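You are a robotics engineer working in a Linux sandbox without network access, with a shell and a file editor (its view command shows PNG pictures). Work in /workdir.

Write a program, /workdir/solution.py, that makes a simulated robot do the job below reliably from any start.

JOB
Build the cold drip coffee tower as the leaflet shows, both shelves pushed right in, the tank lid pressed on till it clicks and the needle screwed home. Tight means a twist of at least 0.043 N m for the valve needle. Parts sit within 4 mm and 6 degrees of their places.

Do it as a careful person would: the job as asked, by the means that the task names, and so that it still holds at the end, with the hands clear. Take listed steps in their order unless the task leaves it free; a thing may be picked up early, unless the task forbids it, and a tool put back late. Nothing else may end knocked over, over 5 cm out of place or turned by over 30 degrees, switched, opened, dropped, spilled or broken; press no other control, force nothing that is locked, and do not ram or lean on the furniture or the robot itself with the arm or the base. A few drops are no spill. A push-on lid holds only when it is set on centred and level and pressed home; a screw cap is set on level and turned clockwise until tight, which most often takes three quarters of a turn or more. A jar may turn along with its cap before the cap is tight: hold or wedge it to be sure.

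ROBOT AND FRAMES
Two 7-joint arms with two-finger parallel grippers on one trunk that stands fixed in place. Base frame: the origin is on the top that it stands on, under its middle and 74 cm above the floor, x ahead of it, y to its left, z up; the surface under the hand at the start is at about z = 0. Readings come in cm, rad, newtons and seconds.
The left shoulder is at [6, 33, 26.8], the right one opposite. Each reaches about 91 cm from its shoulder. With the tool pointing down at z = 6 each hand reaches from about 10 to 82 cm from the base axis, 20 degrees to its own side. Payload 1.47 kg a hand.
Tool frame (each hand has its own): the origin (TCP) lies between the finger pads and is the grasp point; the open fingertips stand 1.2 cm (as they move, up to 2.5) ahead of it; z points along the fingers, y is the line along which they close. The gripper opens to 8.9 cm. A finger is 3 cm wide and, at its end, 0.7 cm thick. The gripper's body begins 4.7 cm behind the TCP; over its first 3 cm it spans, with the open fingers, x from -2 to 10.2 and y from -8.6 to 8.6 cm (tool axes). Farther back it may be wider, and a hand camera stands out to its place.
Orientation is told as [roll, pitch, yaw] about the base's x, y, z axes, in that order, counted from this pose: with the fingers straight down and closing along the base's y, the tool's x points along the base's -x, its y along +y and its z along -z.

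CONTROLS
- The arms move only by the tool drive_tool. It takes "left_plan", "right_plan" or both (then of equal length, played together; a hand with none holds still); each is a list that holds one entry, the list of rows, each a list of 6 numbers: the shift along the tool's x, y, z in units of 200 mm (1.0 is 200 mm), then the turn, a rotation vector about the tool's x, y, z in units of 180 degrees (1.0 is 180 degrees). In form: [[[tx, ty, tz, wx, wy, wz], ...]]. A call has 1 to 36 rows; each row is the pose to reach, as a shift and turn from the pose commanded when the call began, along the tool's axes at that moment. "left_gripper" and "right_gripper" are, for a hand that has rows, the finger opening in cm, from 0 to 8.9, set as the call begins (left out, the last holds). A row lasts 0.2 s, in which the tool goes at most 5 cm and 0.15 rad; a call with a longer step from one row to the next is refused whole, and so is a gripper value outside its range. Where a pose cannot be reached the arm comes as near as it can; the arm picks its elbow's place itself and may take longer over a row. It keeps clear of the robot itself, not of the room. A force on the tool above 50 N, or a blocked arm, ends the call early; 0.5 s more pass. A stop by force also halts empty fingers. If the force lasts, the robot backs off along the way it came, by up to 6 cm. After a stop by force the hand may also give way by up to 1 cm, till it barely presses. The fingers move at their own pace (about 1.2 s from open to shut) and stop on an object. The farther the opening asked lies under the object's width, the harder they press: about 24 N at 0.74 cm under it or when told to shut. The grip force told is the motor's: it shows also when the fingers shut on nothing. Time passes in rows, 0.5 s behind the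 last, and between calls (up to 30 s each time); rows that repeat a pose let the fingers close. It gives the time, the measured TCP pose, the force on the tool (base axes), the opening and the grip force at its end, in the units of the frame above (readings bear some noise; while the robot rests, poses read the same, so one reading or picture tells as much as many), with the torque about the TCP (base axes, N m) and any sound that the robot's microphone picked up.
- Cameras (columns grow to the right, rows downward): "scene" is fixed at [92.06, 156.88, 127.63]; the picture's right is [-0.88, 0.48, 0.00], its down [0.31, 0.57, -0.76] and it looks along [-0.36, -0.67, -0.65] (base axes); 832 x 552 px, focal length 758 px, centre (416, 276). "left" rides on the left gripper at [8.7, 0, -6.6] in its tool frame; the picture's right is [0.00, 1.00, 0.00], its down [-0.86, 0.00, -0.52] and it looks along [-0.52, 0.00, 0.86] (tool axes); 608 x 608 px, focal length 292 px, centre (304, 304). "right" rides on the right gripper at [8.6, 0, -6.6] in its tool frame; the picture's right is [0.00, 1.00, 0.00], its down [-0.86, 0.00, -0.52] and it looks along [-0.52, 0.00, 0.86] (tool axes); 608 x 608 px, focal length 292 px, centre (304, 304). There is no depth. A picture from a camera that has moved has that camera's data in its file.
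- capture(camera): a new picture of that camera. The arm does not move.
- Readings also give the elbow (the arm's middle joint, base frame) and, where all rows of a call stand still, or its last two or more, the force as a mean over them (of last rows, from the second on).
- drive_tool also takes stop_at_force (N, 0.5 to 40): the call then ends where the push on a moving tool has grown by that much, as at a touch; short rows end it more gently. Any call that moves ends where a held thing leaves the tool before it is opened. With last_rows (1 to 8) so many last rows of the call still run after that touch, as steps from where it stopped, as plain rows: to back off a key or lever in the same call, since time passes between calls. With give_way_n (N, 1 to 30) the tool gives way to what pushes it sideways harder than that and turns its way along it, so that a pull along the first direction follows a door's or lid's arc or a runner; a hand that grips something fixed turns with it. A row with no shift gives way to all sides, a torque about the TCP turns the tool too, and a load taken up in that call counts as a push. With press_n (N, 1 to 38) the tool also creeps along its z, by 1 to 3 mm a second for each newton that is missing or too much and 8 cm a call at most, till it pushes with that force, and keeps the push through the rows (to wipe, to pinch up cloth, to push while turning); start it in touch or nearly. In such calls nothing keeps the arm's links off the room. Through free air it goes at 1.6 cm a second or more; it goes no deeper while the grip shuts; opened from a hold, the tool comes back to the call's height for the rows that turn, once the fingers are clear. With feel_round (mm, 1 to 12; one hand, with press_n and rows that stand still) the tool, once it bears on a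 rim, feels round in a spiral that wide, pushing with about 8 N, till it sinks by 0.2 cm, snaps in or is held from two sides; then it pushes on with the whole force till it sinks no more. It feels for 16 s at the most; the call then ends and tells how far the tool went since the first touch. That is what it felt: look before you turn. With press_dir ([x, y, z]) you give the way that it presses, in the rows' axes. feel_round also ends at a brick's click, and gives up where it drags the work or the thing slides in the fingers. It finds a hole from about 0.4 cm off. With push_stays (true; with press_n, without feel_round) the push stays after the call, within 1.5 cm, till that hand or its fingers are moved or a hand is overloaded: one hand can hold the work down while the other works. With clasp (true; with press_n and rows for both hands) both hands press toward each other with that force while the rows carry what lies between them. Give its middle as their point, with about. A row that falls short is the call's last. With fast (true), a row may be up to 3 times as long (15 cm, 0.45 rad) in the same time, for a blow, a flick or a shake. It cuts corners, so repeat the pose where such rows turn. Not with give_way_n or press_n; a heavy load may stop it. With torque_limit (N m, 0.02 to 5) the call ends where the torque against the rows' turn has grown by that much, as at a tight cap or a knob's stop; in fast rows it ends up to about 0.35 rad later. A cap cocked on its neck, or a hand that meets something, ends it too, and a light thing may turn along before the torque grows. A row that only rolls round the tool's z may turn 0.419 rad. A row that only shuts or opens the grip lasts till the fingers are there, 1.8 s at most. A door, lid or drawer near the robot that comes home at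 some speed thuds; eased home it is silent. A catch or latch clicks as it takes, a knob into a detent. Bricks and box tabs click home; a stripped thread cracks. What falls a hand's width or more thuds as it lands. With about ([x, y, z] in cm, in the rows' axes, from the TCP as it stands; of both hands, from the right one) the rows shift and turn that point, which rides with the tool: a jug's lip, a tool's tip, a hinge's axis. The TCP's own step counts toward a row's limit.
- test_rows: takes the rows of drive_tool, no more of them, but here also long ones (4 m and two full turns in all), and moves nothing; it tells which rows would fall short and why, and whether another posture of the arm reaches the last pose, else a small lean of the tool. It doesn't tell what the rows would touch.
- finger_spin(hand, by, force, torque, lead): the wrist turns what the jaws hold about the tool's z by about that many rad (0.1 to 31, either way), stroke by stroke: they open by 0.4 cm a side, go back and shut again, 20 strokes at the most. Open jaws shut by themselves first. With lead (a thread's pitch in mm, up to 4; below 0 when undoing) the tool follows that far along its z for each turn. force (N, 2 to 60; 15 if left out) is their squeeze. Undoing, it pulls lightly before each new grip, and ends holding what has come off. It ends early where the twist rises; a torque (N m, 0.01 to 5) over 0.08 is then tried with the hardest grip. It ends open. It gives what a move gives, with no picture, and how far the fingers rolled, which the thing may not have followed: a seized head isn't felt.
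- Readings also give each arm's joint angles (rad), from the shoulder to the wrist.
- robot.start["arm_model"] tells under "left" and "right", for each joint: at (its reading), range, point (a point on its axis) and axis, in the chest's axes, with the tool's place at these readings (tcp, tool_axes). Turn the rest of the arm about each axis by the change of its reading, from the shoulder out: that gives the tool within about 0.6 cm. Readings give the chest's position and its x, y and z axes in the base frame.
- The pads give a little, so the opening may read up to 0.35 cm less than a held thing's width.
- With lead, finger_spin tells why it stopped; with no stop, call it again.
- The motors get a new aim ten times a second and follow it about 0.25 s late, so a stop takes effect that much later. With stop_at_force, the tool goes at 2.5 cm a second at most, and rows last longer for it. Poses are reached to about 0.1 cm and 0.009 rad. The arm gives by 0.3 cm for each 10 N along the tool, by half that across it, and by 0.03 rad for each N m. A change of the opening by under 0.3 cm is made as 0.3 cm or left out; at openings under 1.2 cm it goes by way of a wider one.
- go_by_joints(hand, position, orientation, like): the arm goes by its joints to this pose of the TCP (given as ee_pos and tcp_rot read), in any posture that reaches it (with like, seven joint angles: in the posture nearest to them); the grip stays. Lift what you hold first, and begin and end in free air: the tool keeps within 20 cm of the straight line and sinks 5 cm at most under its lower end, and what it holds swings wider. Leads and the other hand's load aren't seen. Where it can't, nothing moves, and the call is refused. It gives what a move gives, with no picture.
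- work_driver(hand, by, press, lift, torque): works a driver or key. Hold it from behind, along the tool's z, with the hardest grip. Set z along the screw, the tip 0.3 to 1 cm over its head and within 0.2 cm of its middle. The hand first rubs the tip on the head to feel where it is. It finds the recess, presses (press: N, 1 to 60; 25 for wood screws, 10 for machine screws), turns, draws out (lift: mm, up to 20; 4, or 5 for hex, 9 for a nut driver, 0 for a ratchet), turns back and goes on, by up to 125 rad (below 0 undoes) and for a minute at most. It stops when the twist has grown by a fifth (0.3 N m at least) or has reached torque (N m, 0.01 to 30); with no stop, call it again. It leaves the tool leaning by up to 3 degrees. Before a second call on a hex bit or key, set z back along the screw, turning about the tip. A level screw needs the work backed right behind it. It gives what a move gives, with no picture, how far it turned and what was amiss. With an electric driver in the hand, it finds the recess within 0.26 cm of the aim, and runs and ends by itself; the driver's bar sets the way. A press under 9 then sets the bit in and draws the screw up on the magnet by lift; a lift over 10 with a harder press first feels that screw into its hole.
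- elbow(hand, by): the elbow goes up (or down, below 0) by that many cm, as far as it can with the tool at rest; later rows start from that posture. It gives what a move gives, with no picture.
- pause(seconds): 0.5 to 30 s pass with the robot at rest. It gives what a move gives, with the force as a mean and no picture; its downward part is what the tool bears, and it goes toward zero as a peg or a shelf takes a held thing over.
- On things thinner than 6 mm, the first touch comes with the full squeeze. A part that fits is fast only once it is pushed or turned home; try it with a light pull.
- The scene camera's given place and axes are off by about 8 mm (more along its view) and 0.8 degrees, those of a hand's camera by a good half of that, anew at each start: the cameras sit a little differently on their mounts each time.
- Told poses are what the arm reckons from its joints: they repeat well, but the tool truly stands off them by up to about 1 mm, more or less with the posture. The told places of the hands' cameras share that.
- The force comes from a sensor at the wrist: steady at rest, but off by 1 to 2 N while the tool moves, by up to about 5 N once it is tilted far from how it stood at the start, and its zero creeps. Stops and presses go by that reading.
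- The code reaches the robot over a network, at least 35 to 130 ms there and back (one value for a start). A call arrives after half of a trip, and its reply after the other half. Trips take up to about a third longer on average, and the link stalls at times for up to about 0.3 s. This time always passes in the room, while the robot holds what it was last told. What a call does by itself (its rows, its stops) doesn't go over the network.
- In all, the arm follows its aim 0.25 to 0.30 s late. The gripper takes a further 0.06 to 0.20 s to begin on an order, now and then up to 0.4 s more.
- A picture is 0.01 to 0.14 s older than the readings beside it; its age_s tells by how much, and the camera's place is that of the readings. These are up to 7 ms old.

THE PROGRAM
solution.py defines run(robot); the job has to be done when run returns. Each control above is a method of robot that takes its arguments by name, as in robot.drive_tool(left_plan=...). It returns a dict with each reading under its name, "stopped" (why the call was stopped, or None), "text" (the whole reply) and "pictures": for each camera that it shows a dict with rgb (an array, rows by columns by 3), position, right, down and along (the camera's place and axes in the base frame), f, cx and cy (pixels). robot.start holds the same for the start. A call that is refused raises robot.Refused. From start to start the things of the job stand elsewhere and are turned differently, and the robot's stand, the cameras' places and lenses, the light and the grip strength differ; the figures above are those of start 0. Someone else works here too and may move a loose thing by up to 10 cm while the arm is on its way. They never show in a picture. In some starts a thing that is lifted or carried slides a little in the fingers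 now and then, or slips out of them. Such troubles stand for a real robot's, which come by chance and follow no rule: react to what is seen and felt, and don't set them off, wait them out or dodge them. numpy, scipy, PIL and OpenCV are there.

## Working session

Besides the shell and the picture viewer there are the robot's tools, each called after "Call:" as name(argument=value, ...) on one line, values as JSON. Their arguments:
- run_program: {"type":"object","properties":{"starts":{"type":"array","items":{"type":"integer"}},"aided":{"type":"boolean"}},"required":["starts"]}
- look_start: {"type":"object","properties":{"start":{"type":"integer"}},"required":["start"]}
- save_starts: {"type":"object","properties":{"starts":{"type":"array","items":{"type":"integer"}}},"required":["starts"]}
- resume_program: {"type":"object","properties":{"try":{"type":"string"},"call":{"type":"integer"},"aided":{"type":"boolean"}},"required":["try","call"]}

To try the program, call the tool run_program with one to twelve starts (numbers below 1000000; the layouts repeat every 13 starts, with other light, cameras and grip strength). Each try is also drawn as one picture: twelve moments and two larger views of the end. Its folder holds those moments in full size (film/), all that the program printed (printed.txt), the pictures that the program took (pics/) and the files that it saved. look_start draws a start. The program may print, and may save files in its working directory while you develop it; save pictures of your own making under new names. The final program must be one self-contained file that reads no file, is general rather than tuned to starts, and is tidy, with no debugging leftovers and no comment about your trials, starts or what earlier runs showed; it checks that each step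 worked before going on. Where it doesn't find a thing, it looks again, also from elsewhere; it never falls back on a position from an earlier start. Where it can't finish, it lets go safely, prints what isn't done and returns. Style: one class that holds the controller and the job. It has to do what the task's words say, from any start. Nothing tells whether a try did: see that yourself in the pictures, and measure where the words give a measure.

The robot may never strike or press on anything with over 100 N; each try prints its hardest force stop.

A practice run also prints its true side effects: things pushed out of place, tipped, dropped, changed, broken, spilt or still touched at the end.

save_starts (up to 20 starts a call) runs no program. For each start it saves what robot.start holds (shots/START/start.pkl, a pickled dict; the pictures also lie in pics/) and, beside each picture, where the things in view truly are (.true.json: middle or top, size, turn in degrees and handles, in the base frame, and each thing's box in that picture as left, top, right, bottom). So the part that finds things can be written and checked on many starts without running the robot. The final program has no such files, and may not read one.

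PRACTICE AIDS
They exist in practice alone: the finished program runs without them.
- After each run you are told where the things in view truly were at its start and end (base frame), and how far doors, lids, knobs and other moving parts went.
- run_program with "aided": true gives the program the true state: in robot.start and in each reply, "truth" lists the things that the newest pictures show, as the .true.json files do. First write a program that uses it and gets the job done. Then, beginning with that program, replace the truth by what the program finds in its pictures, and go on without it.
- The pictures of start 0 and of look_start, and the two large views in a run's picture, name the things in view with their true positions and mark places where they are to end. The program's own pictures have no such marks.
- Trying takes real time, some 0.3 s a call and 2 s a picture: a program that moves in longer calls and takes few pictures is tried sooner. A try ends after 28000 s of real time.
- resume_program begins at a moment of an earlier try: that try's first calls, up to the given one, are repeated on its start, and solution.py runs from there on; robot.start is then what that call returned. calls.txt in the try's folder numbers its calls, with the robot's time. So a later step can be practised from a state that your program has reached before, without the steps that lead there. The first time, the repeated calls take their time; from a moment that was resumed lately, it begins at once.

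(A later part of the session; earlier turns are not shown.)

```bash
cd /workdir; cat dev/see.py
```

```text
from functools import lru_cache

import cv2
from core import *

# Colours against the table top: log brightness, log red/green, log blue/green, and their spreads.
COLOURS = {
    "table": (-0.08, 0.0, 0.0, 0.19, 0.018, 0.02),
    "glass": (0.05, -0.055, 0.0, 0.22, 0.02, 0.025),
    "white": (0.5, 0.01, 0.0, 0.15, 0.03, 0.035),
    "paper": (0.35, 0.045, -0.07, 0.22, 0.02, 0.03),
    "slate": (-0.5, -0.018, 0.045, 0.16, 0.018, 0.022),
    "rubber": (-0.9, 0.02, 0.05, 0.28, 0.022, 0.028),
    "coffee": (-1.0, 0.11, -0.02, 0.3, 0.035, 0.035),
    "teal": (-0.2, -0.52, 0.03, 0.35, 0.16, 0.05),
    "blue": (-0.2, -0.23, 0.22, 0.3, 0.07, 0.07),
    "gold": (-0.15, 0.18, -0.78, 0.5, 0.13, 0.22),
    "brown": (-0.5, 0.22, -0.14, 0.25, 0.04, 0.05),
    "wood": (-0.15, 0.26, -0.37, 0.4, 0.045, 0.085),
}
LABELS = {name: i for i, name in enumerate([*COLOURS, "other", "hidden"])}
LABELS["coffee"] = LABELS["rubber"]


def disc(radius, bottom, top, x=0.0):
    return (x, 0, bottom, top, radius, radius, radius)


SOCKET = disc(0.8, 3.2, 4.5, 5.5)
# Each shape: its colour, its slabs and its holes, as x, y, bottom, top, half sizes, corner radius.
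SHAPES = {
    "base": ("slate", [(0, 0, 0, 2.6, 8.49, 5.99, 0.8)],
             [disc(3.0, 1, 2.6), (-5.2, 0, 1, 2.6, 0.65, 2.05, 0), (5.2, 0, 1, 2.6, 0.65, 2.05, 0)]),
    "block": ("wood", [(0, 0, 0, 2.3, 8.5, 4, 0.8), SOCKET], []),
    "upright": ("wood", [(0, 0, 1.7, 24.5, 0.6, 3, 0.05), (0, 0, 0, 1.7, 0.6, 2, 0.05)], []),
    "shelf": ("wood", [(0, 0, 0, 1, 7.59, 2.99, 0.5), (0, -4.2, 0, 1, 1.39, 1.99, 0.5)],
              [disc(2.06, -1, 1), (-5.2, 2.4, -1, 1, 0.65, 1.6, 0), (5.2, 2.4, -1, 1, 0.65, 1.6, 0)]),
    "carafe": ("glass", [disc(2.88, 0, 7.2)], [disc(2.68, 1, 7.2)]),
    "ring": ("white", [disc(2.88, 0.8, 1.7), disc(2.52, 0, 0.8)], [disc(2.05, 1, 1.7)]),
    "collar": ("rubber", [disc(2.59, 0.8, 1.8), disc(1.98, 0, 0.8)], [disc(1.65, 0, 1.8)]),
    "glass": ("glass", [disc(2.48, 1.6, 6.1), disc(1.52, 0, 1.6)], [disc(2.28, 2, 6.1)]),
    "basket": ("coffee", [disc(2.67, 3, 4), disc(2.13, 0, 3)], [disc(1.88, 3, 4)]),
    "plate": ("teal", [disc(2.4, 0.6, 0.9), disc(1.75, 0, 0.6), disc(0.65, 0.9, 2.4)], []),
    "nozzle": ("gold", [disc(2.59, 1.15, 2.3), disc(1.98, 0, 1.15)], [disc(1.65, 1, 2.3)]),
    "tank": ("blue", [disc(2.88, 1.1, 7.1), disc(1.52, 0, 1.1)], [disc(2.68, 2, 7.1)]),
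    "lid": ("brown", [disc(2.89, 0.7, 1.6), disc(2.55, 0, 0.7)], [disc(0.4, 0, 1.6)]),
    "needle": ("gold", [disc(1.18, 7, 8.5), disc(0.25, 0.5, 7)], []),
    "leaflet": ("paper", [(0, 0, -0.3, 0, 21, 16.3, 0.05)], []),
}
RACK_SLOTS = (0.0, -5.5)
SHAPES["rack"] = ("wood", SHAPES["block"][1] + [(x, 0, 2.3, 25.1, 0.6, 3, 0.05) for x in RACK_SLOTS], [])
CLEAR = ("carafe", "glass", "tank")
AT_REST = {"needle": frame((7.67, 0, 0.21), spin("y", -1.43)), "leaflet": frame((0, 0, 13.25), spin("x", 0.942))}
CAMERA = frame((8.65, 0, -6.57), spin("y", -0.543) @ spin("z", np.pi / 2))
ON_TABLE = np.array([1.0, 1.0, 0, 0, 0, 0.1])


def kind_of(name):
    return name.split()[-1]


def apart(a, b):
    return np.linalg.norm(a[:2, 3] - b[:2, 3])


def nudge(change):
    return frame(change[:3], Rotation.from_rotvec(change[3:]).as_matrix())


def solids(slabs, pose=np.eye(4)):
    return [solid(pose, (x, y, (low + high) / 2), (half_x - r, half_y - r, (high - low) / 2), r)
            for x, y, low, high, half_x, half_y, r in slabs]


@lru_cache(None)
def outline(slab, spacing):
    """Points round a slab's footprint, and their outward normals."""
    def steps(length):
        count = round(length / spacing)
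        return (np.arange(count) + 0.5) / max(count, 1)

    x, y, _, _, half_x, half_y, radius = slab
    inner, rows = np.array([half_x - radius, half_y - radius, 0]), []
    for k, signs in enumerate([(1, 1, 0), (-1, 1, 0), (-1, -1, 0), (1, -1, 0)]):
        corner, side = inner * signs + (x, y, 0), 2 * inner[k % 2]
        rows += [(corner, heading((k + t) * np.pi / 2)) for t in steps(radius * np.pi / 2)]
        rows += [(corner + t * side * heading((k + 2) * np.pi / 2), heading((k + 1) * np.pi / 2)) for t in steps(side)]
    centres, normals = np.reshape(rows, (-1, 2, 3)).transpose(1, 0, 2)
    return centres + radius * normals, normals


def in_material(kind, points):
    _, slabs, holes = SHAPES[kind]
    return (distance_to(solids(slabs), points) < 0) & (distance_to(solids(holes), points) > 0)


@lru_cache(None)
def rims(kind):
    """Points and tangents of a shape's level edges."""
    _, slabs, holes = SHAPES[kind]
    edges = []
    for slab, level, outward in ([(s, k, 1) for s in slabs for k in (2, 3)] + [(h, 3, -1) for h in holes]):
        points, normals = outline(slab, {"leaflet": 1.0, "upright": 0.12}.get(kind, 0.25))
        points, out, away = points + slab[level] * UP, 0.05 * outward * normals, 0.05 * UP * (2 * level - 5)
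        sharp = in_material(kind, points - out - away) & ~in_material(kind, points + out - away)
        sharp &= ~in_material(kind, points - out + away)
        edges.append(np.c_[points, np.cross(UP, normals)][sharp])
    return np.vstack(edges)


def edges_from(kind, eye):
    """A shape's level edges and its upright outlines, as seen from a point in its own frame."""
    edges = [rims(kind)]
    for slab in SHAPES[kind][1]:
        points = outline(slab, 0.04)[0]
        bearing = np.angle(((points - eye) @ [1, 1j, 0]) / ((points.mean(axis=0) - eye) @ [1, 1j, 0]))
        if np.ptp(bearing) < 3:
            edges += [[np.r_[points[i] + z * UP, UP]] for i in (bearing.argmin(), bearing.argmax())
                      for z in np.arange(slab[2] + 0.25, slab[3] - 0.2, 0.3)]
    return np.vstack(edges)


@lru_cache(None)
def probes(kind):
    """Points where a shape at rest shows its colours, those colours, and points just clear of it."""
    colour, slabs, holes = SHAPES[kind]
    if kind == "basket":
        slabs, holes = [disc(1.8, 3.7, 4)], []
    elif kind in ("ring", "collar", "plate", "nozzle", "lid"):
        slabs = slabs[:1]
    pick, inside, colours, around = np.random.default_rng(0).choice, [], [], []
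    for slab in slabs:
        size, height = max(slab[4:6]), slab[3] - slab[2]
        points, normals = outline(slab, size / 5)
        inset = size if slab == SOCKET or size < 0.3 else min(0.15 * size, 0.8, *slab[4:6])
        within = np.vstack([points - inset * normals + z * UP
                            for z in np.linspace(slab[3] - 0.1, slab[2] + 0.1, int(height / 1.2) + 1)])
        within = within[(distance_to(solids(holes), within) > 0) | (kind in CLEAR)]
        inside += list(pick(within, 48 // len(slabs)))
        colours += [LABELS["gold" if slab == SOCKET else colour]] * (48 // len(slabs))
        if slab != SOCKET and height < 10:
            clear = points + (0.6 + 0.4 * height) * normals + (slab[2] + height / 2) * UP
            around += list(clear[distance_to(solids(slabs), clear) > 0.5])
    rest = AT_REST.get(kind, np.eye(4))
    return apply(rest, inside), np.array(colours), apply(rest, pick(around, min(32, len(around)), replace=False))


def label_colours(rgb):
    logs = np.log(cv2.GaussianBlur(rgb.astype(np.float32), (0, 0), 1.0) + 8)
    tint = np.dstack([logs.mean(axis=2), logs[..., 0] - logs[..., 1], logs[..., 2] - logs[..., 1]])
    table, spread = np.array([4.9, 0.01, -0.05], np.float32), np.array([0.45, 0.15, 0.15])
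    for shrink in (1, 0.5, 0.2):
        grey = np.all(np.abs(tint[:450:4, ::4] - table) < spread * [1, shrink, shrink], axis=2)
        table = np.median(tint[:450:4, ::4][grey], axis=0) if grey.any() else table
    tint -= table
    coarse = tint[::4, ::4]
    grey = np.all(np.abs(coarse) < [0.45, 0.025, 0.025], axis=2).astype(np.float32)
    light = cv2.GaussianBlur(grey * coarse[..., 0], (0, 0), 8) / (cv2.GaussianBlur(grey, (0, 0), 8) + 0.05)
    tint[..., 0] -= cv2.resize(light, rgb.shape[1::-1])
    costs = [cv2.transform(((tint - c[:3]) / c[3:]) ** 2, np.full((1, 3), 0.5)) + np.log(c[3:].prod())
             for c in np.array(list(COLOURS.values()), np.float32)]
    nearest = np.argmin(costs + [np.full(rgb.shape[:2], 2.0, np.float32)], axis=0)
    labels = np.array(list(LABELS.values()), np.uint8)[nearest]
    paper = cv2.morphologyEx((labels == LABELS["paper"]).astype(np.uint8), cv2.MORPH_OPEN, np.ones((3, 3)))
    paper = cv2.morphologyEx(paper, cv2.MORPH_CLOSE, np.ones((9, 9)))
    sheets = cv2.findContours(paper, cv2.RETR_EXTERNAL, cv2.CHAIN_APPROX_SIMPLE)[0]
    return cv2.drawContours(labels, [s for s in sheets if cv2.contourArea(s) > 3000], -1, LABELS["paper"], -1)


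def find_edges(image, pixels, normals, reach):
    """The distance to the clearest edge across each pixel, and that edge's contrast."""
    steps = np.arange(-reach - 1, reach + 1.01, 0.25)
    profile = 0
    for aside in (-1, 0, 1):
        spots = (pixels + aside * normals[:, ::-1] * [-1, 1])[:, None] + steps[:, None] * normals[:, None]
        profile = profile + cv2.remap(image, spots.astype(np.float32), None, cv2.INTER_CUBIC) / 3
    contrast = np.linalg.norm(profile[:, 4:] - profile[:, :-4], axis=2)
    before, here, after = contrast[:, :-2], contrast[:, 1:-1], contrast[:, 2:]
    merit = (here >= after) * (here > before) * np.sqrt(here) * np.exp(-(steps[3:-3] / reach) ** 2 / 2)
    best = np.arange(len(pixels)), merit.argmax(axis=1)
    before, here, after, found = before[best], here[best], after[best], merit[best] > 0
    between = 0.125 * (before - after) / np.minimum(before - 2 * here + after, -1e-6)
    return (steps[3:-3][best[1]] + between) * found, here * found


class See(Core):
    def __init__(self, robot):
        super().__init__(robot)
        self.mounts = {hand: CAMERA for hand in HANDS}
        self.hold = None

    def solids_of(self, name, pose):
        return solids(SHAPES[kind_of(name)][1], pose)

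    # ---- seeing ----

    def look(self):
        picture = self.call("capture", camera=self.hand)["pictures"][self.hand]
        rgb = np.ascontiguousarray(picture["rgb"])
        lab = cv2.cvtColor(rgb.astype(np.float32) / 255, cv2.COLOR_RGB2Lab)
        view = dict(hand=self.hand, tool=self.measured(), f=picture["f"], lab=cv2.GaussianBlur(lab, (0, 0), 0.7),
                    centre=np.array([picture["cx"], picture["cy"]]) - 0.5, labels=label_colours(rgb))
        hand = hand_balls(float(self.reading("opening")))
        hand = np.c_[apply(view["tool"], hand[:, :3]), hand[:, 3]]
        arms = [self.arm_balls(self.reading("joint angles", h), h)[1][0, :12 if h == self.hand else None] for h in HANDS]
        groups = [hand[first + np.array(part)] for first in (0, 13) for part in (range(9), (5, 8, 9), (9, 10), (10, 11))]
        round_ball, camera = unit(np.random.default_rng(0).normal(size=(150, 3))), self.camera(view)
        for balls in groups + list(np.vstack([MAST, *arms])[:, None]):
            points = (balls[:, None, :3] + balls[:, None, 3:] * round_ball).reshape(-1, 3)
            points = points[(points - camera[:3, 3]) @ camera[:3, 2] > 1]
            if len(points):
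                hull = cv2.convexHull(self.project(view, points).astype(np.int32))
                cv2.fillConvexPoly(view["labels"], hull, LABELS["hidden"])
        view["labels"][int(view["centre"][1] + 0.78 * view["f"]):] = LABELS["hidden"]
        view["labels"][:3] = view["labels"][:, :3] = view["labels"][:, -3:] = LABELS["hidden"]
        return view

    def camera(self, view):
        return view["tool"] @ self.mounts[view["hand"]]

    def project(self, view, points, camera=None):
        camera = self.camera(view) if camera is None else camera
        local = (points - camera[:3, 3]) @ camera[:3, :3]
        return local[..., :2] / np.maximum(local[..., 2:], 0.01) * view["f"] + view["centre"]

    def labels_at(self, view, points):
        pixels = np.clip(self.project(view, points) + 0.5, 0, np.array(view["labels"].shape[::-1]) - 1).astype(int)
        return view["labels"][pixels[..., 1], pixels[..., 0]]

    def visible_edges(self, view, name, pose):
        """Those edges of a thing, in its own frame, that nothing hides from the camera."""
        eye = self.camera(view)[:3, 3]
        edges = edges_from(kind_of(name), apply(np.linalg.inv(pose), eye))
        edges = edges[self.labels_at(view, apply(pose, edges[:, :3])) != LABELS["hidden"]]
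        points = apply(pose, edges[:, :3])
        depths = np.r_[0.2, 0.4, np.arange(0.8, 32, 0.8)]
        rays = points[:, None] + np.minimum(depths, np.linalg.norm(eye - points, axis=1)[:, None])[..., None] \
            * unit(eye - points)[:, None]
        things = {other: at for other, at in self.things.items() if other not in CLEAR and apart(at, pose) < 35}
        if self.held:
            things[self.held] = view["tool"] @ self.hold
        screens = [s for other, at in {**things, name: pose}.items() for s in self.solids_of(other, at)]
        return edges[np.all(distance_to(screens, rays) > -0.03, axis=1)]

    def fit(self, views, name, pose, slack, reach=0.5, pivot=None, mount_slack=np.zeros(6)):
        """Moves a pose, and if asked the camera's mount, till the thing's edges lie on those seen.

        Gives the pose, the mount and the share of the edges that were found.
        """
        pivot = standing(pose[:3, 3], yaw_of(pose)) if pivot is None else pivot
        slack, change = np.r_[slack, mount_slack], np.zeros(12)
        free = np.flatnonzero(slack)

        def moved(change):
            return pivot @ nudge(change[:6]) @ np.linalg.inv(pivot) @ pose

        def pixels(view, points, change):
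            return self.project(view, apply(moved(change), points), self.camera(view) @ nudge(change[6:]))

        for stage, share in enumerate((1, 0.7, 0.5, 0.35, 0.2, 0.1, 0, 0)):
            if stage % 3 == 0:
                visible = [(view, self.visible_edges(view, name, moved(change))) for view in views]
                visible = [(view, edges) for view, edges in visible if len(edges) > 8]
            if not visible:
                return pose, self.mounts[self.hand], 0.0
            rows = []
            for view, edges in visible:
                at = pixels(view, edges[:, :3], change)
                normals = unit(pixels(view, edges[:, :3] + 0.01 * edges[:, 3:], change) - at)[:, ::-1] * [-1, 1]
                distance = np.linalg.norm(apply(moved(change), edges[:, :3]) - self.camera(view)[:3, 3], axis=1)
                width = 1.5 + share * reach * view["f"] / np.median(distance)
                offsets, contrast = find_edges(view["lab"], at, normals, width)
                slopes = [((pixels(view, edges[:, :3], change + 1e-4 * np.eye(12)[j]) - at) * normals).sum(axis=1) / 1e-4
                          for j in free]
                rows.append(np.c_[offsets, contrast, np.full(len(at), width), np.transpose(slopes)])
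            rows = np.vstack(rows)
            (offsets, contrast, width), slopes, step = rows[:, :3].T, rows[:, 3:], np.zeros(len(free))
            for _ in range(6):
                miss = offsets - slopes @ step
                weights = contrast ** 2 / (contrast ** 2 + 2) / (1 + (3 * miss / width) ** 2) ** 1.5 / width ** 2
                step = np.linalg.solve(slopes.T @ (slopes * weights[:, None]) + np.diag(slack[free] ** -2.0),
                                       slopes.T @ (weights * offsets) - change[free] / slack[free] ** 2)
            change[free] += step
        found = np.mean((np.abs(miss) < 0.9) & (contrast > 1.2))
        return moved(change), self.mounts[self.hand] @ nudge(change[6:]), found

    def colour_match(self, views, kind, places):
        """How well a thing at rest at each place (x, y, yaw) suits the colours in each view."""
        inside, colours, around = probes(kind)
        local = np.vstack([inside, around])
        flat = (places[:, :2] @ [1, 1j])[:, None] + np.exp(1j * places[:, 2:]) * (local @ [1, 1j, 0])
        points = np.dstack([flat.real, flat.imag, np.broadcast_to(local[:, 2], flat.shape)])
        own, matches = LABELS[SHAPES[kind][0]], []
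        for view in views:
            on, off = np.split(self.labels_at(view, points), [len(inside)], axis=1)
            hits = (on == colours) + 0.6 * (kind == "needle") * (on == LABELS["wood"])
            filled = hits.sum(axis=1) / (0.7 * (on != LABELS["hidden"]).sum(axis=1) + 0.3 * len(inside))
            matches.append(filled * ((off == LABELS["table"]).mean(axis=1) + 2 * (off != own).mean(axis=1)) / 3)
        return np.array(matches)

    def search(self, views, name, near=None, radius=13.0):
        """The pose and the merit of the likeliest place for a thing on the table."""
        kind = kind_of(name)
        (inside, colours, _), turned = probes(kind), kind in ("base", "block", "rack", "shelf", "needle", "leaflet")
        others = [s for s in self.obstacles([name]) if s[2] - s[14] < 1.5]

        def allowed(places):
            centres = np.c_[places[:, :2], np.ones(len(places))]
            within = np.linalg.norm(centres[:, :2] - ((30, 0) if near is None else near[:2]), axis=1)
            return places[(within < (95 if near is None else radius)) & (distance_to(others, centres) > (1 if turned else 2.5))]

        places, seed = [np.zeros((0, 3))], colours.min()
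        for view in views:
            pixels = np.argwhere(view["labels"] == seed)[:, ::-1]
            if len(pixels):
                count, camera = (12000 if turned else 2500) * (1 if near is None else 2), self.camera(view)
                rays = np.c_[(self.rng.choice(pixels, count) - view["centre"]) / view["f"], np.ones(count)]
                rays, probe = rays @ camera[:3, :3].T, self.rng.choice(inside[colours == seed], count)
                hits = camera[:3, 3] + rays * ((probe[:, 2] - camera[2, 3]) / np.minimum(rays[:, 2], -0.01))[:, None]
                yaws = self.rng.uniform(-np.pi, np.pi, count) * turned
                flat = hits @ [1, 1j, 0] - np.exp(1j * yaws) * (probe @ [1, 1j, 0])
                seeds = allowed(np.c_[flat.real, flat.imag, yaws])
                places.append(seeds[np.argsort(-self.colour_match([view], kind, seeds)[0])[:400]])
        places = np.vstack(places)
        if not len(places):
            return None, 0.0
        for spread, keep in ((1.0, 24), (0.5, 12), (0.25, 8), (0.12, 5), (0, 3)):
            ranked, places = places[np.argsort(-(self.colour_match(views, kind, places) ** 2).sum(axis=0))], []
            while len(ranked) and len(places) < keep:
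                places.append(ranked[0])
                ranked = ranked[(np.linalg.norm(ranked[:, :2] - ranked[0, :2], axis=1) > 3)
                                | (np.cos(ranked[:, 2] - ranked[0, 2]) < 0.8)]
            if spread:
                jitter = self.rng.normal(size=(80, 1, 3)) * spread * [1, 1, 0.12 * turned]
                places = allowed((np.reshape(places, (-1, 3)) + jitter * (np.arange(80) > 0)[:, None, None]).reshape(-1, 3))
        best = None, 0.0
        for place in places:
            matches = self.colour_match(views, kind, place[None])[:, 0]
            chosen = [views[i] for i in np.argsort(-matches)[:3] if matches[i] > 0.7 * matches.max()]
            pose = standing((*place[:2], 0), place[2])
            pose, _, found = self.fit(chosen, name, pose @ AT_REST.get(kind, np.eye(4)),
                                      ON_TABLE * [1, 1, 1, 1, 1, turned], 0.6, pose)
            if matches.max() * found > best[1]:
                best = pose, matches.max() * found
        return best
```

```bash
cd /workdir; cat dev/job.py
```

```text
from see import *

TURNS = np.arange(12) * np.pi / 6
PARTS = ["lower shelf", "upper shelf", "carafe", "glass", "basket", "ring", "collar", "plate", "nozzle",
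         "tank", "lid", "needle"]
# Width between the pads, and the height of the fingertips over the part's foot.
GRIPS = {"carafe": (5.76, 4.4), "ring": (5.76, 0.88), "collar": (5.18, 1.3), "glass": (4.96, 4.5),
         "basket": (5.34, 2.2), "plate": (1.3, 1.05), "nozzle": (5.18, 1.25), "tank": (5.76, 4.2),
         "lid": (5.78, 0.78), "upright": (1.2, 20.7), "shelf": (2.78, 0.28), "needle": (2.36, 0)}
UPRIGHTS = {"first upright": 5.2, "second upright": -5.2}
SHELVES = {"lower shelf": 10.67, "upper shelf": 22.17}
# What each round part sits on, how deep it goes in there.
SEATS = {"carafe": ("base", 1.78), "ring": ("carafe", 0.8), "collar": ("lower shelf", 0.8), "glass": ("collar", 1.6),
         "basket": ("glass", 3.0), "plate": ("basket", 0.6), "nozzle": ("upper shelf", 1.15), "tank": ("nozzle", 1.1),
         "lid": ("tank", 0.7)}
ORDER = ["carafe", "ring", *UPRIGHTS, "lower shelf", "collar", "glass", "basket", "plate", "upper shelf", "nozzle",
         "tank", "lid", "needle"]
IN_HAND = np.array([0.3, 0.05, 0.3, 0.01, 0.1, 0.01])


def aimed(point, yaw, lean, seen):
    """The tool pose whose camera has a point at the place `seen` in its own frame."""
    pose = tool_pose((0, 0, 0), yaw, lean)
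    return shifted(pose, np.asarray(point) - apply(pose @ CAMERA, seen))


def height_of(name):
    return max(slab[3] for slab in SHAPES[kind_of(name)][1])


def grasps_of(kind):
    """Tool poses in a part's own frame, each with its cost."""
    width, tips = GRIPS[kind]
    back = frame((0, 0, -tip_length(width)))
    if kind == "upright":
        return [(tool_pose(UP * tips, yaw) @ back, 0) for yaw in (np.pi / 2, -np.pi / 2)]
    if kind == "shelf":
        return [(tool_pose((0, -5.2, tips + 0.8 * (lean - 0.1)), side * np.pi / 2, -side * lean) @ back, 20 * lean - side)
                for lean in (0.1, 0.3) for side in (1, -1)]
    if kind == "needle":
        return [(tool_pose(UP * 7.75, np.pi, -angle) @ back @ frame((0.5, 0, deep)), cost)
                for angle, deep, cost in ((0.55, 0.48, 1), (0.8, 0.6, 0), (1.05, 0.76, 1), (1.3, 0.95, 2), (1.55, 0.8, 4))]
    offset = frame((1.05 * (kind == "collar"), 0, 0))
    return [(tool_pose(UP * tips, yaw, lean) @ back @ offset, 25 * lean) for lean in (0, 0.2, 0.4) for yaw in TURNS]


class Job(See):
    def __init__(self, robot):
        super().__init__(robot)
        self.views = []
        self.built = ["base"]
        self.mark_room()

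    def note(self, *a):
        pass

    # ---- surveying ----

    def view_point(self, point, distance, lowest, yaws=TURNS, costs=np.zeros(12)):
        """Looks at a point from about that distance, with the TCP no lower than `lowest`."""
        options = [(aimed(point, yaw, lean, distance * unit((0, -0.25, 1))), cost + 2 * abs(lean - 0.3))
                   for yaw, cost in zip(yaws, costs) for lean in (0, 0.2, 0.4, 0.6, 0.8)]
        poses = [shifted(pose, UP * max(0, lowest - pose[2, 3])) for pose, _ in options]
        try:
            self.go([[pose] for pose in poses], FULL_OPEN, costs=np.array([c for _, c in options]), least=2.5)
        except Trouble:
            return []
        return [self.look()]

    def find(self, name, views, near=None):
        pose, merit = self.search(views, name, near)
        self.note("search", name, merit, pose)
        if merit > 0.3:
            self.things[name] = pose
        return merit > 0.3

    def calibrate(self, views):
        for reach in (1.5, 0.5):
            self.things["base"], self.mounts[self.hand], found = self.fit(
                views, "base", self.things["base"], ON_TABLE, reach, mount_slack=np.repeat([0.5, 0.01], 3))
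        self.note("calibrated", found, self.things["base"], self.mounts[self.hand][:3, 3])
        return found

    def survey(self):
        for self.hand in HANDS:
            self.line(shifted(self.aim, UP * (42 - self.aim[2, 3])))
        for self.hand, side in zip(HANDS, (1, -1)):
            self.go([[aimed((36, side * 30, 0), side * np.pi / 2, 0.54, (0, 0, 54))]], FULL_OPEN)
            self.views.append(self.look())
        if not self.find("base", self.views):
            raise Trouble("the base was not found")
        self.find("rack", self.views)
        self.mark_room()
        base = self.things["base"][:3, 3]
        self.hand = HANDS[int(base[1] > 0)]
        side = 1 if self.hand == "left" else -1
        self.go([[tool_pose((6, 33 * side, 42) + 27 * heading(side * a), side * a + turn)]
                 for a in (0.6, 0.3, 0) for turn in (2, 3, 4)], FULL_OPEN, costs=np.repeat([0, 2, 4], 3))
        self.hand = HANDS[self.hand == "left"]
        self.views = [view for view in self.views if view["hand"] == self.hand]
        for angle in np.arange(6) * np.pi / 3:
            self.views += self.view_point(base + 30 * heading(angle), 50, 36)
        self.calibrate(self.views)
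        for name in ["rack", "leaflet"] + PARTS:
            self.find(name, self.views)
        self.mark_room()
        close = []
        for yaw in np.arange(4) * np.pi / 2:
            turns = np.array([0, -0.3, 0.3, -0.6, 0.6])
            close += self.view_point(base + 2.6 * UP, 22, 11, yaw + turns, 3 * np.abs(turns))
        self.calibrate(self.views + close)
        rack = self.things.pop("rack")
        self.things["block"] = rack
        for name, x in zip(("first upright", "second upright"), RACK_SLOTS):
            self.things[name] = rack @ frame((x, 0, 0.6))

    # ---- handling ----

    def settle(self, goal, **options):
        """Drives to a pose and takes out what the arm still stands off it."""
        self.line(goal, hold=2, **options)
        error = goal @ np.linalg.inv(self.measured())
        self.line(error @ goal, hold=2)
        return error

    def take_hold(self, name, pose):
        self.held, self.hold = name, np.linalg.inv(self.measured()) @ pose
        self.things.pop(name, None)
        balls = []
        for x, y, low, high, half_x, half_y, _ in SHAPES[kind_of(name)][1]:
            radius = min(half_x, half_y, max((high - low) / 2, 1.0))
            counts = [np.linspace(-half + radius, half - radius, int(np.ceil(half / radius))) if half > radius else [0]
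                      for half in (half_x, half_y, (high - low) / 2)]
            balls += [(x + i, y + j, (low + high) / 2 + k, 1.1 * radius) for i in counts[0] for j in counts[1]
                      for k in counts[2]]
        balls = np.array(balls)
        self.load = np.c_[apply(self.hold, balls[:, :3]), balls[:, 3]]

    def let_go(self, opening):
        self.things[self.held] = self.measured() @ self.hold
        self.held, self.load = None, np.zeros((0, 4))
        self.grip(opening)

    def locate(self, name, view):
        """Measures a thing anew from close by; searches round its old place if it has left."""
        kind = kind_of(name)
        slack = ON_TABLE * [1, 1, 1, 1, 1, kind not in SEATS]
        pose, _, found = self.fit([view], name, self.things[name], slack)
        self.note("locate", name, found, pose)
        if found > 0.5:
            self.things[name] = pose
        return found > 0.5

    def pick(self, name, lift=9.0):
        grasps, costs = zip(*grasps_of(kind_of(name)))
        width = GRIPS[kind_of(name)][0]
        opening = min(width + 2.2, FULL_OPEN)
        for _ in range(4):
            start = self.things[name]
            self.grip(opening)
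            index = self.go([[shifted(start @ g, UP * z) for z in (lift, lift / 2, 0)] for g in grasps], opening, [name], np.array(costs))
            grasp = grasps[index]
            if not self.locate(name, self.look()):
                self.find(name, [self.look()], start[:3, 3])
                continue
            self.line(shifted(self.things[name] @ grasp, UP * 4))
            self.line(self.things[name] @ grasp, step=0.5, hold=2, stop_at_force=6)
            if kind_of(name) != "upright" and not self.locate(name, self.look()):
                self.line(shifted(self.aim, UP * lift))
                continue
            reading = self.grip(4.3 if name == "collar" else 0)
            self.note("grip", name, reading)
            pose = self.things[name]
            tool = self.measured()
            offset = (np.linalg.inv(tool) @ pose @ grasp)[1, 3]
            self.take_hold(name, shifted(pose, -offset * tool[:3, 1]))
            self.line(shifted(self.aim, UP * 2.5), step=0.4)
            self.line(shifted(self.aim, UP * (lift - 2.5)))
            return
        raise Trouble(f"the {name} could not be picked up")

    def check_hold(self, view):
        tool = view["tool"]
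        squash = np.diag([1, self.reading("opening") / GRIPS["collar"][0] if self.held == "collar" else 1, 1, 1])
        pose, _, found = self.fit([view], self.held, tool @ squash @ self.hold, IN_HAND, 0.4, tool)
        change = np.linalg.inv(tool) @ pose @ np.linalg.inv(squash @ self.hold)
        self.note("hold loose", self.held, found, change[:3, 3], np.degrees(Rotation.from_matrix(change[:3, :3]).as_rotvec()))
        tight = np.array([0.3, 0.05, 0.005, 0.01, 0.1 if "upright" in self.held or self.held == "needle" else 0.002, 0.01])
        pose, _, found = self.fit([view], self.held, tool @ squash @ self.hold, tight, 0.3, tool)
        change = np.linalg.inv(tool) @ pose @ np.linalg.inv(squash @ self.hold)
        self.note("hold tight", self.held, found, change[:3, 3], np.degrees(Rotation.from_matrix(change[:3, :3]).as_rotvec()))
        self.hold = change @ self.hold
        return found

    def line_up(self, places, depth, back=6.0):
        """Goes to where the held thing and its support are seen together; gives the route to the best place."""
        top = max(self.things[name][2, 3] + height_of(name) for name in self.built[:1 if self.held in UPRIGHTS else None])
        routes = []
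        for place in places:
            goal = place @ np.linalg.inv(self.hold)
            above = shifted(goal, UP * (top + 3 - place[2, 3]))
            routes.append([shifted(above, -back * heading(yaw_of(goal))), above, shifted(goal, UP * depth), goal])
        near = [name for name in self.built if name not in UPRIGHTS or self.held == "collar"]
        return routes[self.go(routes, float(self.reading("opening")), near, least=-0.5)]

    def refit(self, view, name, slack):
        before = self.things[name]
        pose, _, found = self.fit([view], name, before, slack, 0.3)
        self.note("refit", name, found, pose[:3, 3] - before[:3, 3], pose)
        self.things[name] = pose

    def lower(self, goal, depth):
        """Lowers the held thing into its place, feeling round for the way in."""
        error = self.settle(shifted(goal, UP * (depth + 0.35)))
        for k in range(5):
            aside = 0.11 * np.sqrt(k) * heading(2.4 * k)
            self.line(shifted(error @ goal, aside + UP * (depth + 0.35)), step=0.5)
            self.line(shifted(error @ goal, aside - 0.4 * UP), step=0.1, stop_at_force=3)
            high = self.measured()[2, 3] - goal[2, 3]
            self.note("lowered", k, high, self.reading("ft_force"), self.reading("torque"))
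            if high < min(0.3, depth / 2):
                return True
            self.line(shifted(error @ goal, aside + UP * (depth + 0.35)), step=0.5)
        raise Trouble("it does not go in")

    def seat_of(self, name):
        support, depth = SEATS[name]
        return standing(self.things[support][:3, 3] + UP * (height_of(support) - depth))

    def turned_places(self, seat, yaws):
        """The held thing's poses on a seat, for each bearing of the camera."""
        own = standing((0, 0, 0), -yaw_of(np.linalg.inv(self.hold)))
        return [seat @ standing((0, 0, 0), yaw) @ own for yaw in yaws]

    def stack(self, name):
        support, depth = SEATS[name]
        between = name in ("collar", "glass", "basket", "plate", "nozzle")
        yaws = yaw_of(self.things["base"]) + (TURNS[::6] if between else TURNS)
        route = self.line_up(self.turned_places(self.seat_of(name), yaws), depth)
        view = self.look()
        self.check_hold(view)
        self.refit(view, support, [0.15, 0.15, 0, 0, 0, 0])
        goal = shifted(route[-1], self.seat_of(name)[:3, 3] - (route[-1] @ self.hold)[:3, 3])
        self.line(shifted(goal, UP * (route[1][2, 3] - goal[2, 3])))
        self.lower(goal, depth)
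        self.let_go(GRIPS[name][0] + 1.0)
        self.built.append(name)
        self.line(route[1])
        self.line(route[0])
        self.refit(self.look(), name, [0.3, 0.3, 0.3, 0.05, 0.05, 0])

    def shelf_route(self, base, name, hold):
        goal = base @ frame(UP * SHELVES[name]) @ np.linalg.inv(hold)
        return [shifted(goal, -out * base[:3, 1]) for out in (9, 4.5, 0)]

    def choose_front(self):
        """The base is the same from both sides: the front is where the shelves go in with most room."""
        sides = [self.things["base"] @ standing((0, 0, 0), yaw) for yaw in (0, np.pi)]
        shoulder, hold = frame(self.chains[self.hand]["points"][0]), np.linalg.inv(grasps_of("shelf")[0][0])
        for base in sorted(sides, key=lambda side: abs(apart(side @ frame((0, -10, 0)), shoulder) - 45)):
            try:
                for name in SHELVES:
                    self.choose([self.shelf_route(base, name, hold)], GRIPS["shelf"][0], UPRIGHTS)
            except Trouble:
                continue
            self.things["base"] = base
            return
        raise Trouble("the shelves cannot be pushed in from either side")

    def plant(self, name):
        slot = frame((UPRIGHTS[name], 0, 0.9))
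        route = self.line_up([self.things["base"] @ slot], 1.7, back=0)
        view = self.look()
        self.check_hold(view)
        self.refit(view, "base", [0.1, 0.1, 0, 0, 0, 0.002])
        goal = self.things["base"] @ slot @ np.linalg.inv(self.hold)
        self.line(shifted(goal, UP * (route[1][2, 3] - goal[2, 3])))
        self.lower(goal, 1.7)
        self.let_go(3.0)
        self.built.append(name)
        self.line(shifted(self.aim, UP * 7))

    def slide(self, name):
        base = self.things["base"]
        self.go([self.shelf_route(base, name, self.hold)], GRIPS["shelf"][0], self.built)
        view = self.look()
        self.check_hold(view)
        goal = self.shelf_route(base, name, self.hold)[-1]
        error = self.settle(shifted(goal, -6.5 * base[:3, 1]))
        for _ in range(1):
            self.line(shifted(error @ goal, 0.4 * base[:3, 1]), step=0.15, stop_at_force=5)
            self.note("slid", (np.linalg.inv(base) @ self.measured() @ self.hold)[:3, 3], self.reading("ft_force") @ base[:3, :3], self.reading("torque") @ base[:3, :3])
        self.let_go(4.5)
        self.built.append(name)
        self.line(shifted(self.aim, 1.5 * UP - 5 * base[:3, 1]))
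        self.refit(self.look(), name, [0.1, 0.3, 0.1, 0.03, 0.01, 0.02])

    def set_needle(self):
        seat = self.things["lid"] @ frame(UP * (1.6 - 7.0 + 1.4))
        route = self.line_up(self.turned_places(seat, TURNS), 5.6, back=0)
        view = self.look()
        self.check_hold(view)
        self.refit(view, "lid", [0.1, 0.1, 0.05, 0, 0, 0])
        self.line(route[-1])
        self.let_go(4.0)
        self.built.append("needle")
        self.line(self.aim @ frame((0, 0, -6)))

    def build(self):
        self.survey()
        self.choose_front()
        for name in ORDER:
            self.pick(name, 6 if name in UPRIGHTS else 9)
            if name in SEATS:
                self.stack(name)
            elif name in UPRIGHTS:
                self.plant(name)
            elif name in SHELVES:
                self.slide(name)
            else:
                self.set_needle()
```

```bash
cd /workdir; cat dev/dbg.py dev/ov.py dev/fake.py; cat /tmp/k.py /tmp/all.sh; cat solution.py
```

```text
import pickle,time,os
from job import *
np.set_printoptions(precision=2,suppress=True,linewidth=200)
def fmt(a):
    if isinstance(a,np.ndarray) and a.shape==(4,4): return f"[{a[0,3]:.2f} {a[1,3]:.2f} {a[2,3]:.2f} y{np.degrees(yaw_of(a)):.1f} t{np.degrees(np.arccos(min(1,abs(a[2,2])))):.1f}]"
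    if isinstance(a,(float,np.floating)): return f"{a:.2f}"
    return str(a)
class Dbg(Job):
    n=0; ncall=0; quiet=()
    def note(s,*a):
        if a[0] not in s.quiet: print(f"#{s.ncall}",*map(fmt,a))
    def call(s,control,**a):
        before=s.reading('joint angles')
        try: o=Job.call(s,control,**a)
        except s.robot.Refused as e:
            print('REFUSED',control,before,np.array(a.get('like',0)),str(e)[:150]); raise
        s.ncall+=1
        if control=='go_by_joints':
            q=s.reading('joint angles')
            if o['stopped'] or np.abs(q-a['like']).max()>.15: print('GO from',before,'plan',np.array(a['like']),'got',q,o['stopped'])
        if control=='capture' and a['camera']!='scene':
            h=a['camera']; pic=dict(o['pictures'][h]); pic.update(truth=o.get('truth'),tool=s.measured(h),opening=float(s.reading('opening',h)),hand=h,q=s.reading('joint angles',h),things=dict(s.things),held=s.held,hold=s.hold,mount=s.mounts[h])
            pickle.dump(pic,open(f'v{s.ncall:03d}.pkl','wb'))
        x=s.extra()
        if '50 N' in x or 'above' in x or 'blocked' in x or 'click' in x or 'thud' in x or 'sound' in x or 'left the' in x: print(f'#{s.ncall} !!',x)
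        return o
    def extra(s):
        x=[l[:160] for l in s.state['text'].split('\n') if not l.startswith(('time','left_','right_','chest','left joints','right joints'))]
        return ' / '.join(x).replace('the force on the tool changed by as much as was asked; the commanded pose now lies on the row','FORCE')
    def sh(s,tag=''):
        h=s.hand; o=s.state
        print(f"#{s.ncall} {tag} p{o[h+'_ee_pos']} e{s.measured()[:3,3]-s.aim[:3,3]} F{o[h+'_ft_force']} T{o[h+'_torque']} w{o[h+'_opening']} g{o[h+'_gripper_force']} {s.extra()}")
    def ts(s,*ks):
        tr=s.state.get('truth') or []
        print('   TRUE',' | '.join(f"{t['name'].split()[-1]} {t['centre'][:2]} z{t['foot_top_z']} y{t['yaw']} t{t['tilt']}" for t in tr if t['name'].split()[-1] in ks))
    def save(s,name):
        d={k:v for k,v in s.__dict__.items() if k not in('robot','state','views')}
        pickle.dump(d,open(f'/workdir/dev/st_{name}.pkl','wb')); print('SAVED',name,s.ncall,s.state['time'])
    def restore(s,name):
        s.__dict__.update(pickle.load(open(f'/workdir/dev/st_{name}.pkl','rb')))
    def step(s,name):
        s.pick(name, 6 if name in UPRIGHTS else 9); s.save(name.replace(' ','')+'_held'); s.fit_in(name)
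    def fit_in(s,name):
        (s.stack if name in SEATS else s.plant if name in UPRIGHTS else s.slide if name in SHELVES else lambda n:s.set_needle())(name)
        s.ts(kind_of(name)); s.save(name.replace(' ',''))
"""ov.py run call[:name,name[:zoom]] ... -> /tmp/a.png ; overlays of the program's own belief"""
import sys,glob; sys.path.insert(0,'/workdir/dev')
from offline import *
from job import *
def load(run,call):
    d=sorted(glob.glob(f'/workdir/runs/{int(run):03d}_*'))[0] if '_' not in str(run) else glob.glob(f'/workdir/runs/*{run}')[0]
    return pickle.load(open(f'{d}/v{int(call):03d}.pkl','rb'))
class R:
    class Refused(Exception): pass
    def __init__(r): r.start=pickle.load(open('/workdir/shots/0/start.pkl','rb'))
    def capture(r,camera):
        p=r.p; T=p['tool']
        return {'pictures':{camera:p},camera+'_ee_pos':T[:3,3],camera+'_tcp_rot':Rotation.from_matrix(T[:3,:3]@TOOL_DOWN).as_euler('xyz'),camera+'_opening':p['opening'],camera+'_joint angles':p['q']}
def setup(p,s=None):
    s=s or Job(R()); s.robot.p=p; s.hand=p['hand']; s.things=dict(p['things']); s.held=p['held']; s.hold=p['hold']; s.mounts[s.hand]=p['mount']
    return s,s.look()
def crop(s,v,p,items,size=500,pad=14,dots=True):
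    pts=[s.project(v,apply(T,s.visible_edges(v,n,T)[:,:3])) for n,T in items]
    allp=np.vstack(pts+[np.zeros((0,2))])
    if len(allp): c=(allp.min(0)+allp.max(0))/2; h=np.ptp(allp,axis=0).max()/2+pad
    else: c=np.array([304,304]); h=304
    z=size/2/h; M=np.array([[z,0,size/2-z*c[0]],[0,z,size/2-z*c[1]]])
    im=cv2.warpAffine(np.ascontiguousarray(p['rgb']),M,(size,size),flags=cv2.INTER_CUBIC)
    if dots:
        for q,col in zip(pts,[(255,0,0),(0,255,0),(255,0,255),(0,255,255)]*4):
            for x,y in q@M[:,:2].T+M[:,2]: cv2.circle(im,(int(round(x*16)),int(round(y*16))),14,col,-1,cv2.LINE_AA,4)
    return im
def sheet(ims,cols=3,fn='/tmp/a.png'):
    cols=min(cols,len(ims)); ims=ims+[np.zeros_like(ims[0])]*(-len(ims)%cols)
    cv2.imwrite(fn,np.vstack([np.hstack(ims[i:i+cols]) for i in range(0,len(ims),cols)])[...,::-1])
if __name__=='__main__':
    ims=[]
    for a in sys.argv[2:]:
        c,*r=a.split(':'); p=load(sys.argv[1],c); s,v=setup(p); names=r[0].replace('_',' ').split(',') if r else []
        ims.append(crop(s,v,p,[(n,v['tool']@s.hold if n==s.held else s.things[n]) for n in names],dots=len(r)<2))
    sheet(ims)
"""Kinematic stand-in for the robot, with perfect perception."""
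import pickle,time,copy,types
import job
from job import *
np.set_printoptions(precision=2,suppress=True,linewidth=200)
LAY=pickle.load(open('/workdir/dev/layouts.pkl','rb'))
LAY[2]['leaflet']=standing((8.5,65.6,0),np.radians(84))@AT_REST['leaflet']
for L in LAY.values() if isinstance(LAY,dict) else LAY: L['lower shelf']=L.pop('first shelf'); L['upper shelf']=L.pop('second shelf')
class Robot:
    class Refused(Exception): pass
    def __init__(r,st):
        r.start=pickle.load(open(f'/workdir/shots/{st}/start.pkl','rb')); r.k=Core(r); r.log=[]; r.w={h:8.9 for h in HANDS}; r.width=None; r.dist=0
        r.q={h:np.array(r.start[h+'_joint angles']) for h in HANDS}; r.T={h:r.k.measured(h) for h in HANDS}
        for h in HANDS:
            lo,hi=np.transpose(r.start['arm_model'][h]['range']); r.k.chains[h].update(low=lo-.1,high=hi+.1)
    def reply(r,text='',stopped=None):
        o=dict(text=text,stopped=stopped)
        for h in HANDS:
            T=r.T[h]; o.update({h+'_ee_pos':T[:3,3].copy(),h+'_tcp_rot':Rotation.from_matrix(T[:3,:3]@TOOL_DOWN).as_euler('xyz'),h+'_joint angles':r.q[h].copy(),h+'_opening':r.w[h],h+'_ft_force':np.zeros(3),h+'_torque':np.zeros(3)})
        return o
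    def go_by_joints(r,hand,position,orientation,like):
        r.dist+=np.abs(like-r.q[hand]).max(); r.log+=[(hand,q) for q in np.linspace(r.q[hand],like,8)]
        r.q[hand]=np.array(like); r.T[hand]=frame(position,Rotation.from_euler('xyz',orientation).as_matrix()@TOOL_DOWN); return r.reply()
    def drive_tool(r,**a):
        for h in HANDS:
            if h+'_plan' not in a: continue
            T0=r.T[h]; r.k.hand=h
            if h+'_gripper' in a: r.w[h]=max(a[h+'_gripper'],r.width or 0) if a[h+'_gripper']<r.w[h] else a[h+'_gripper']
            for row in np.array(a[h+'_plan'][0]):
                G=T0@frame(row[:3]*20,Rotation.from_rotvec(row[3:]*np.pi).as_matrix())
                q,ok=r.k.inverse(G[None],r.q[h][None],6)
                if not ok[0] or np.abs(q[0]-r.q[h]).max()>1.5: return r.reply('short by')
                r.q[h]=q[0]; r.T[h]=G; r.log.append((h,q[0]))
        return r.reply()
def fake(cls):
    class Fake(cls):
        def __init__(s,st,true=None):
            cls.__init__(s,Robot(st)); s.true=copy.deepcopy(true or LAY[st%13]); s.looks=[]
        def grip(s,w):
            s.robot.width=None if w>s.robot.w[s.hand] else job.GRIPS[kind_of(s.now)][0] if w==0 else None
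            return cls.grip(s,w)
        def pick(s,name,*a,**k): s.now=name; return cls.pick(s,name,*a,**k)
        def choose(s,routes,opening,near=(),costs=0.,least=.3):
            try: return cls.choose(s,routes,opening,near,costs,least)
            except Trouble:
                if s.now!='':
                    R=np.array(routes); g=s.hand_gap(R.reshape(-1,4,4),opening,near).reshape(R.shape[:2]); i=g.min(1).argmax()
                    sh=s.chains[s.hand]['points'][0]; out=[]
                    for P in R[i]:
                        q,c=s.postures(np.tile(P,(200,1,1,1)),s.guesses(np.tile(P,(200,1,1))),opening); out.append(f"r{np.linalg.norm(P[:2,3]-sh[:2]):.0f}z{P[2,3]:.0f}:{c.min():.1f}({(c<50).sum()})")
                    print('   FAIL',s.now,s.held,'handgap',g[i],*out)
                raise
        def choose_front(s): s.now='front'; cls.choose_front(s)
        def look(s): s.looks.append((s.hand,s.measured())); return dict(hand=s.hand,tool=s.measured())
        def search(s,views,name,near=None,**k): return (s.true[name],1.) if name in s.true else (s.things[name],1.)
        def fit(s,views,name,pose,*a,**k): return pose,s.mounts[s.hand],1.
    return Fake
import sys,os; sys.path.insert(0,'/workdir/dev'); os.environ['OMP_NUM_THREADS']='1'
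from fake import *
import traceback
F=fake(Job)
for st in map(int,sys.argv[1:]):
    s=F(st); t=time.time(); s.now=''; odd=[]
    tr=s.travel
    def travel(q):
        if q[5]*s.reading('joint angles')[5]<0: odd.append(s.now.replace(' ','')[:7]+'*'*bool(s.held)+'+-'[int(q[5]<0)])
        tr(q)
    s.travel=travel
    try:
        s.build()
        print(st,'ok',len(s.looks),f'{time.time()-t:.0f}s dist {s.robot.dist:.0f}',*odd)
    except Trouble as e: print(st,s.now,s.held,e,[f.name for f in traceback.extract_tb(e.__traceback__)[2:]],*odd)
export OMP_NUM_THREADS=1 OPENBLAS_NUM_THREADS=1
python3 ${1:-/tmp/k.py} 0 1 2 3 4 5 > /tmp/k1.txt 2>&1 &  python3 ${1:-/tmp/k.py} 6 7 8 9 10 11 12 > /tmp/k2.txt 2>&1; wait; cat /tmp/k1.txt /tmp/k2.txt
import sys
sys.path.insert(0,'/workdir/dev')
from dbg import *
def run(robot):
    s=Dbg(robot); s.restore('collar_held'); s.aims['left']=s.measured(); s.ncall=141
    def tr(): return [f"{t['centre']} t{t['tilt']}" for t in s.call('capture',camera='left')['truth'] if 'collar' in t['name']]
    print(s.grip(0),tr()); s.check_hold(s.look())
    B=standing((30.15,25.68,10.82),np.radians(-16.7)); R=s.aim[:3,:3]
    goal=shifted(s.aim,B[:3,3]-(s.aim@s.hold)[:3,3])
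    s.line(shifted(goal,UP*(s.aim[2,3]-goal[2,3])))
    e=s.settle(shifted(goal,UP*1.2))
    for x,y in((0,0),(.12,0),(-.12,0),(0,.15),(0,-.15),(0,.3),(0,-.3),(.22,0),(-.22,0)):
        o=R@(x,y,0); s.line(shifted(e@goal,o+1.2*UP),step=.3)
        st=s.line(shifted(e@goal,o-.3*UP),step=.1,stop_at_force=3); m=s.measured()
        print(x,y,st,m[2,3].round(2),(m[:3,3]-goal[:3,3])@R,tr())
        s.line(shifted(e@goal,o+1.2*UP),step=.3)
```

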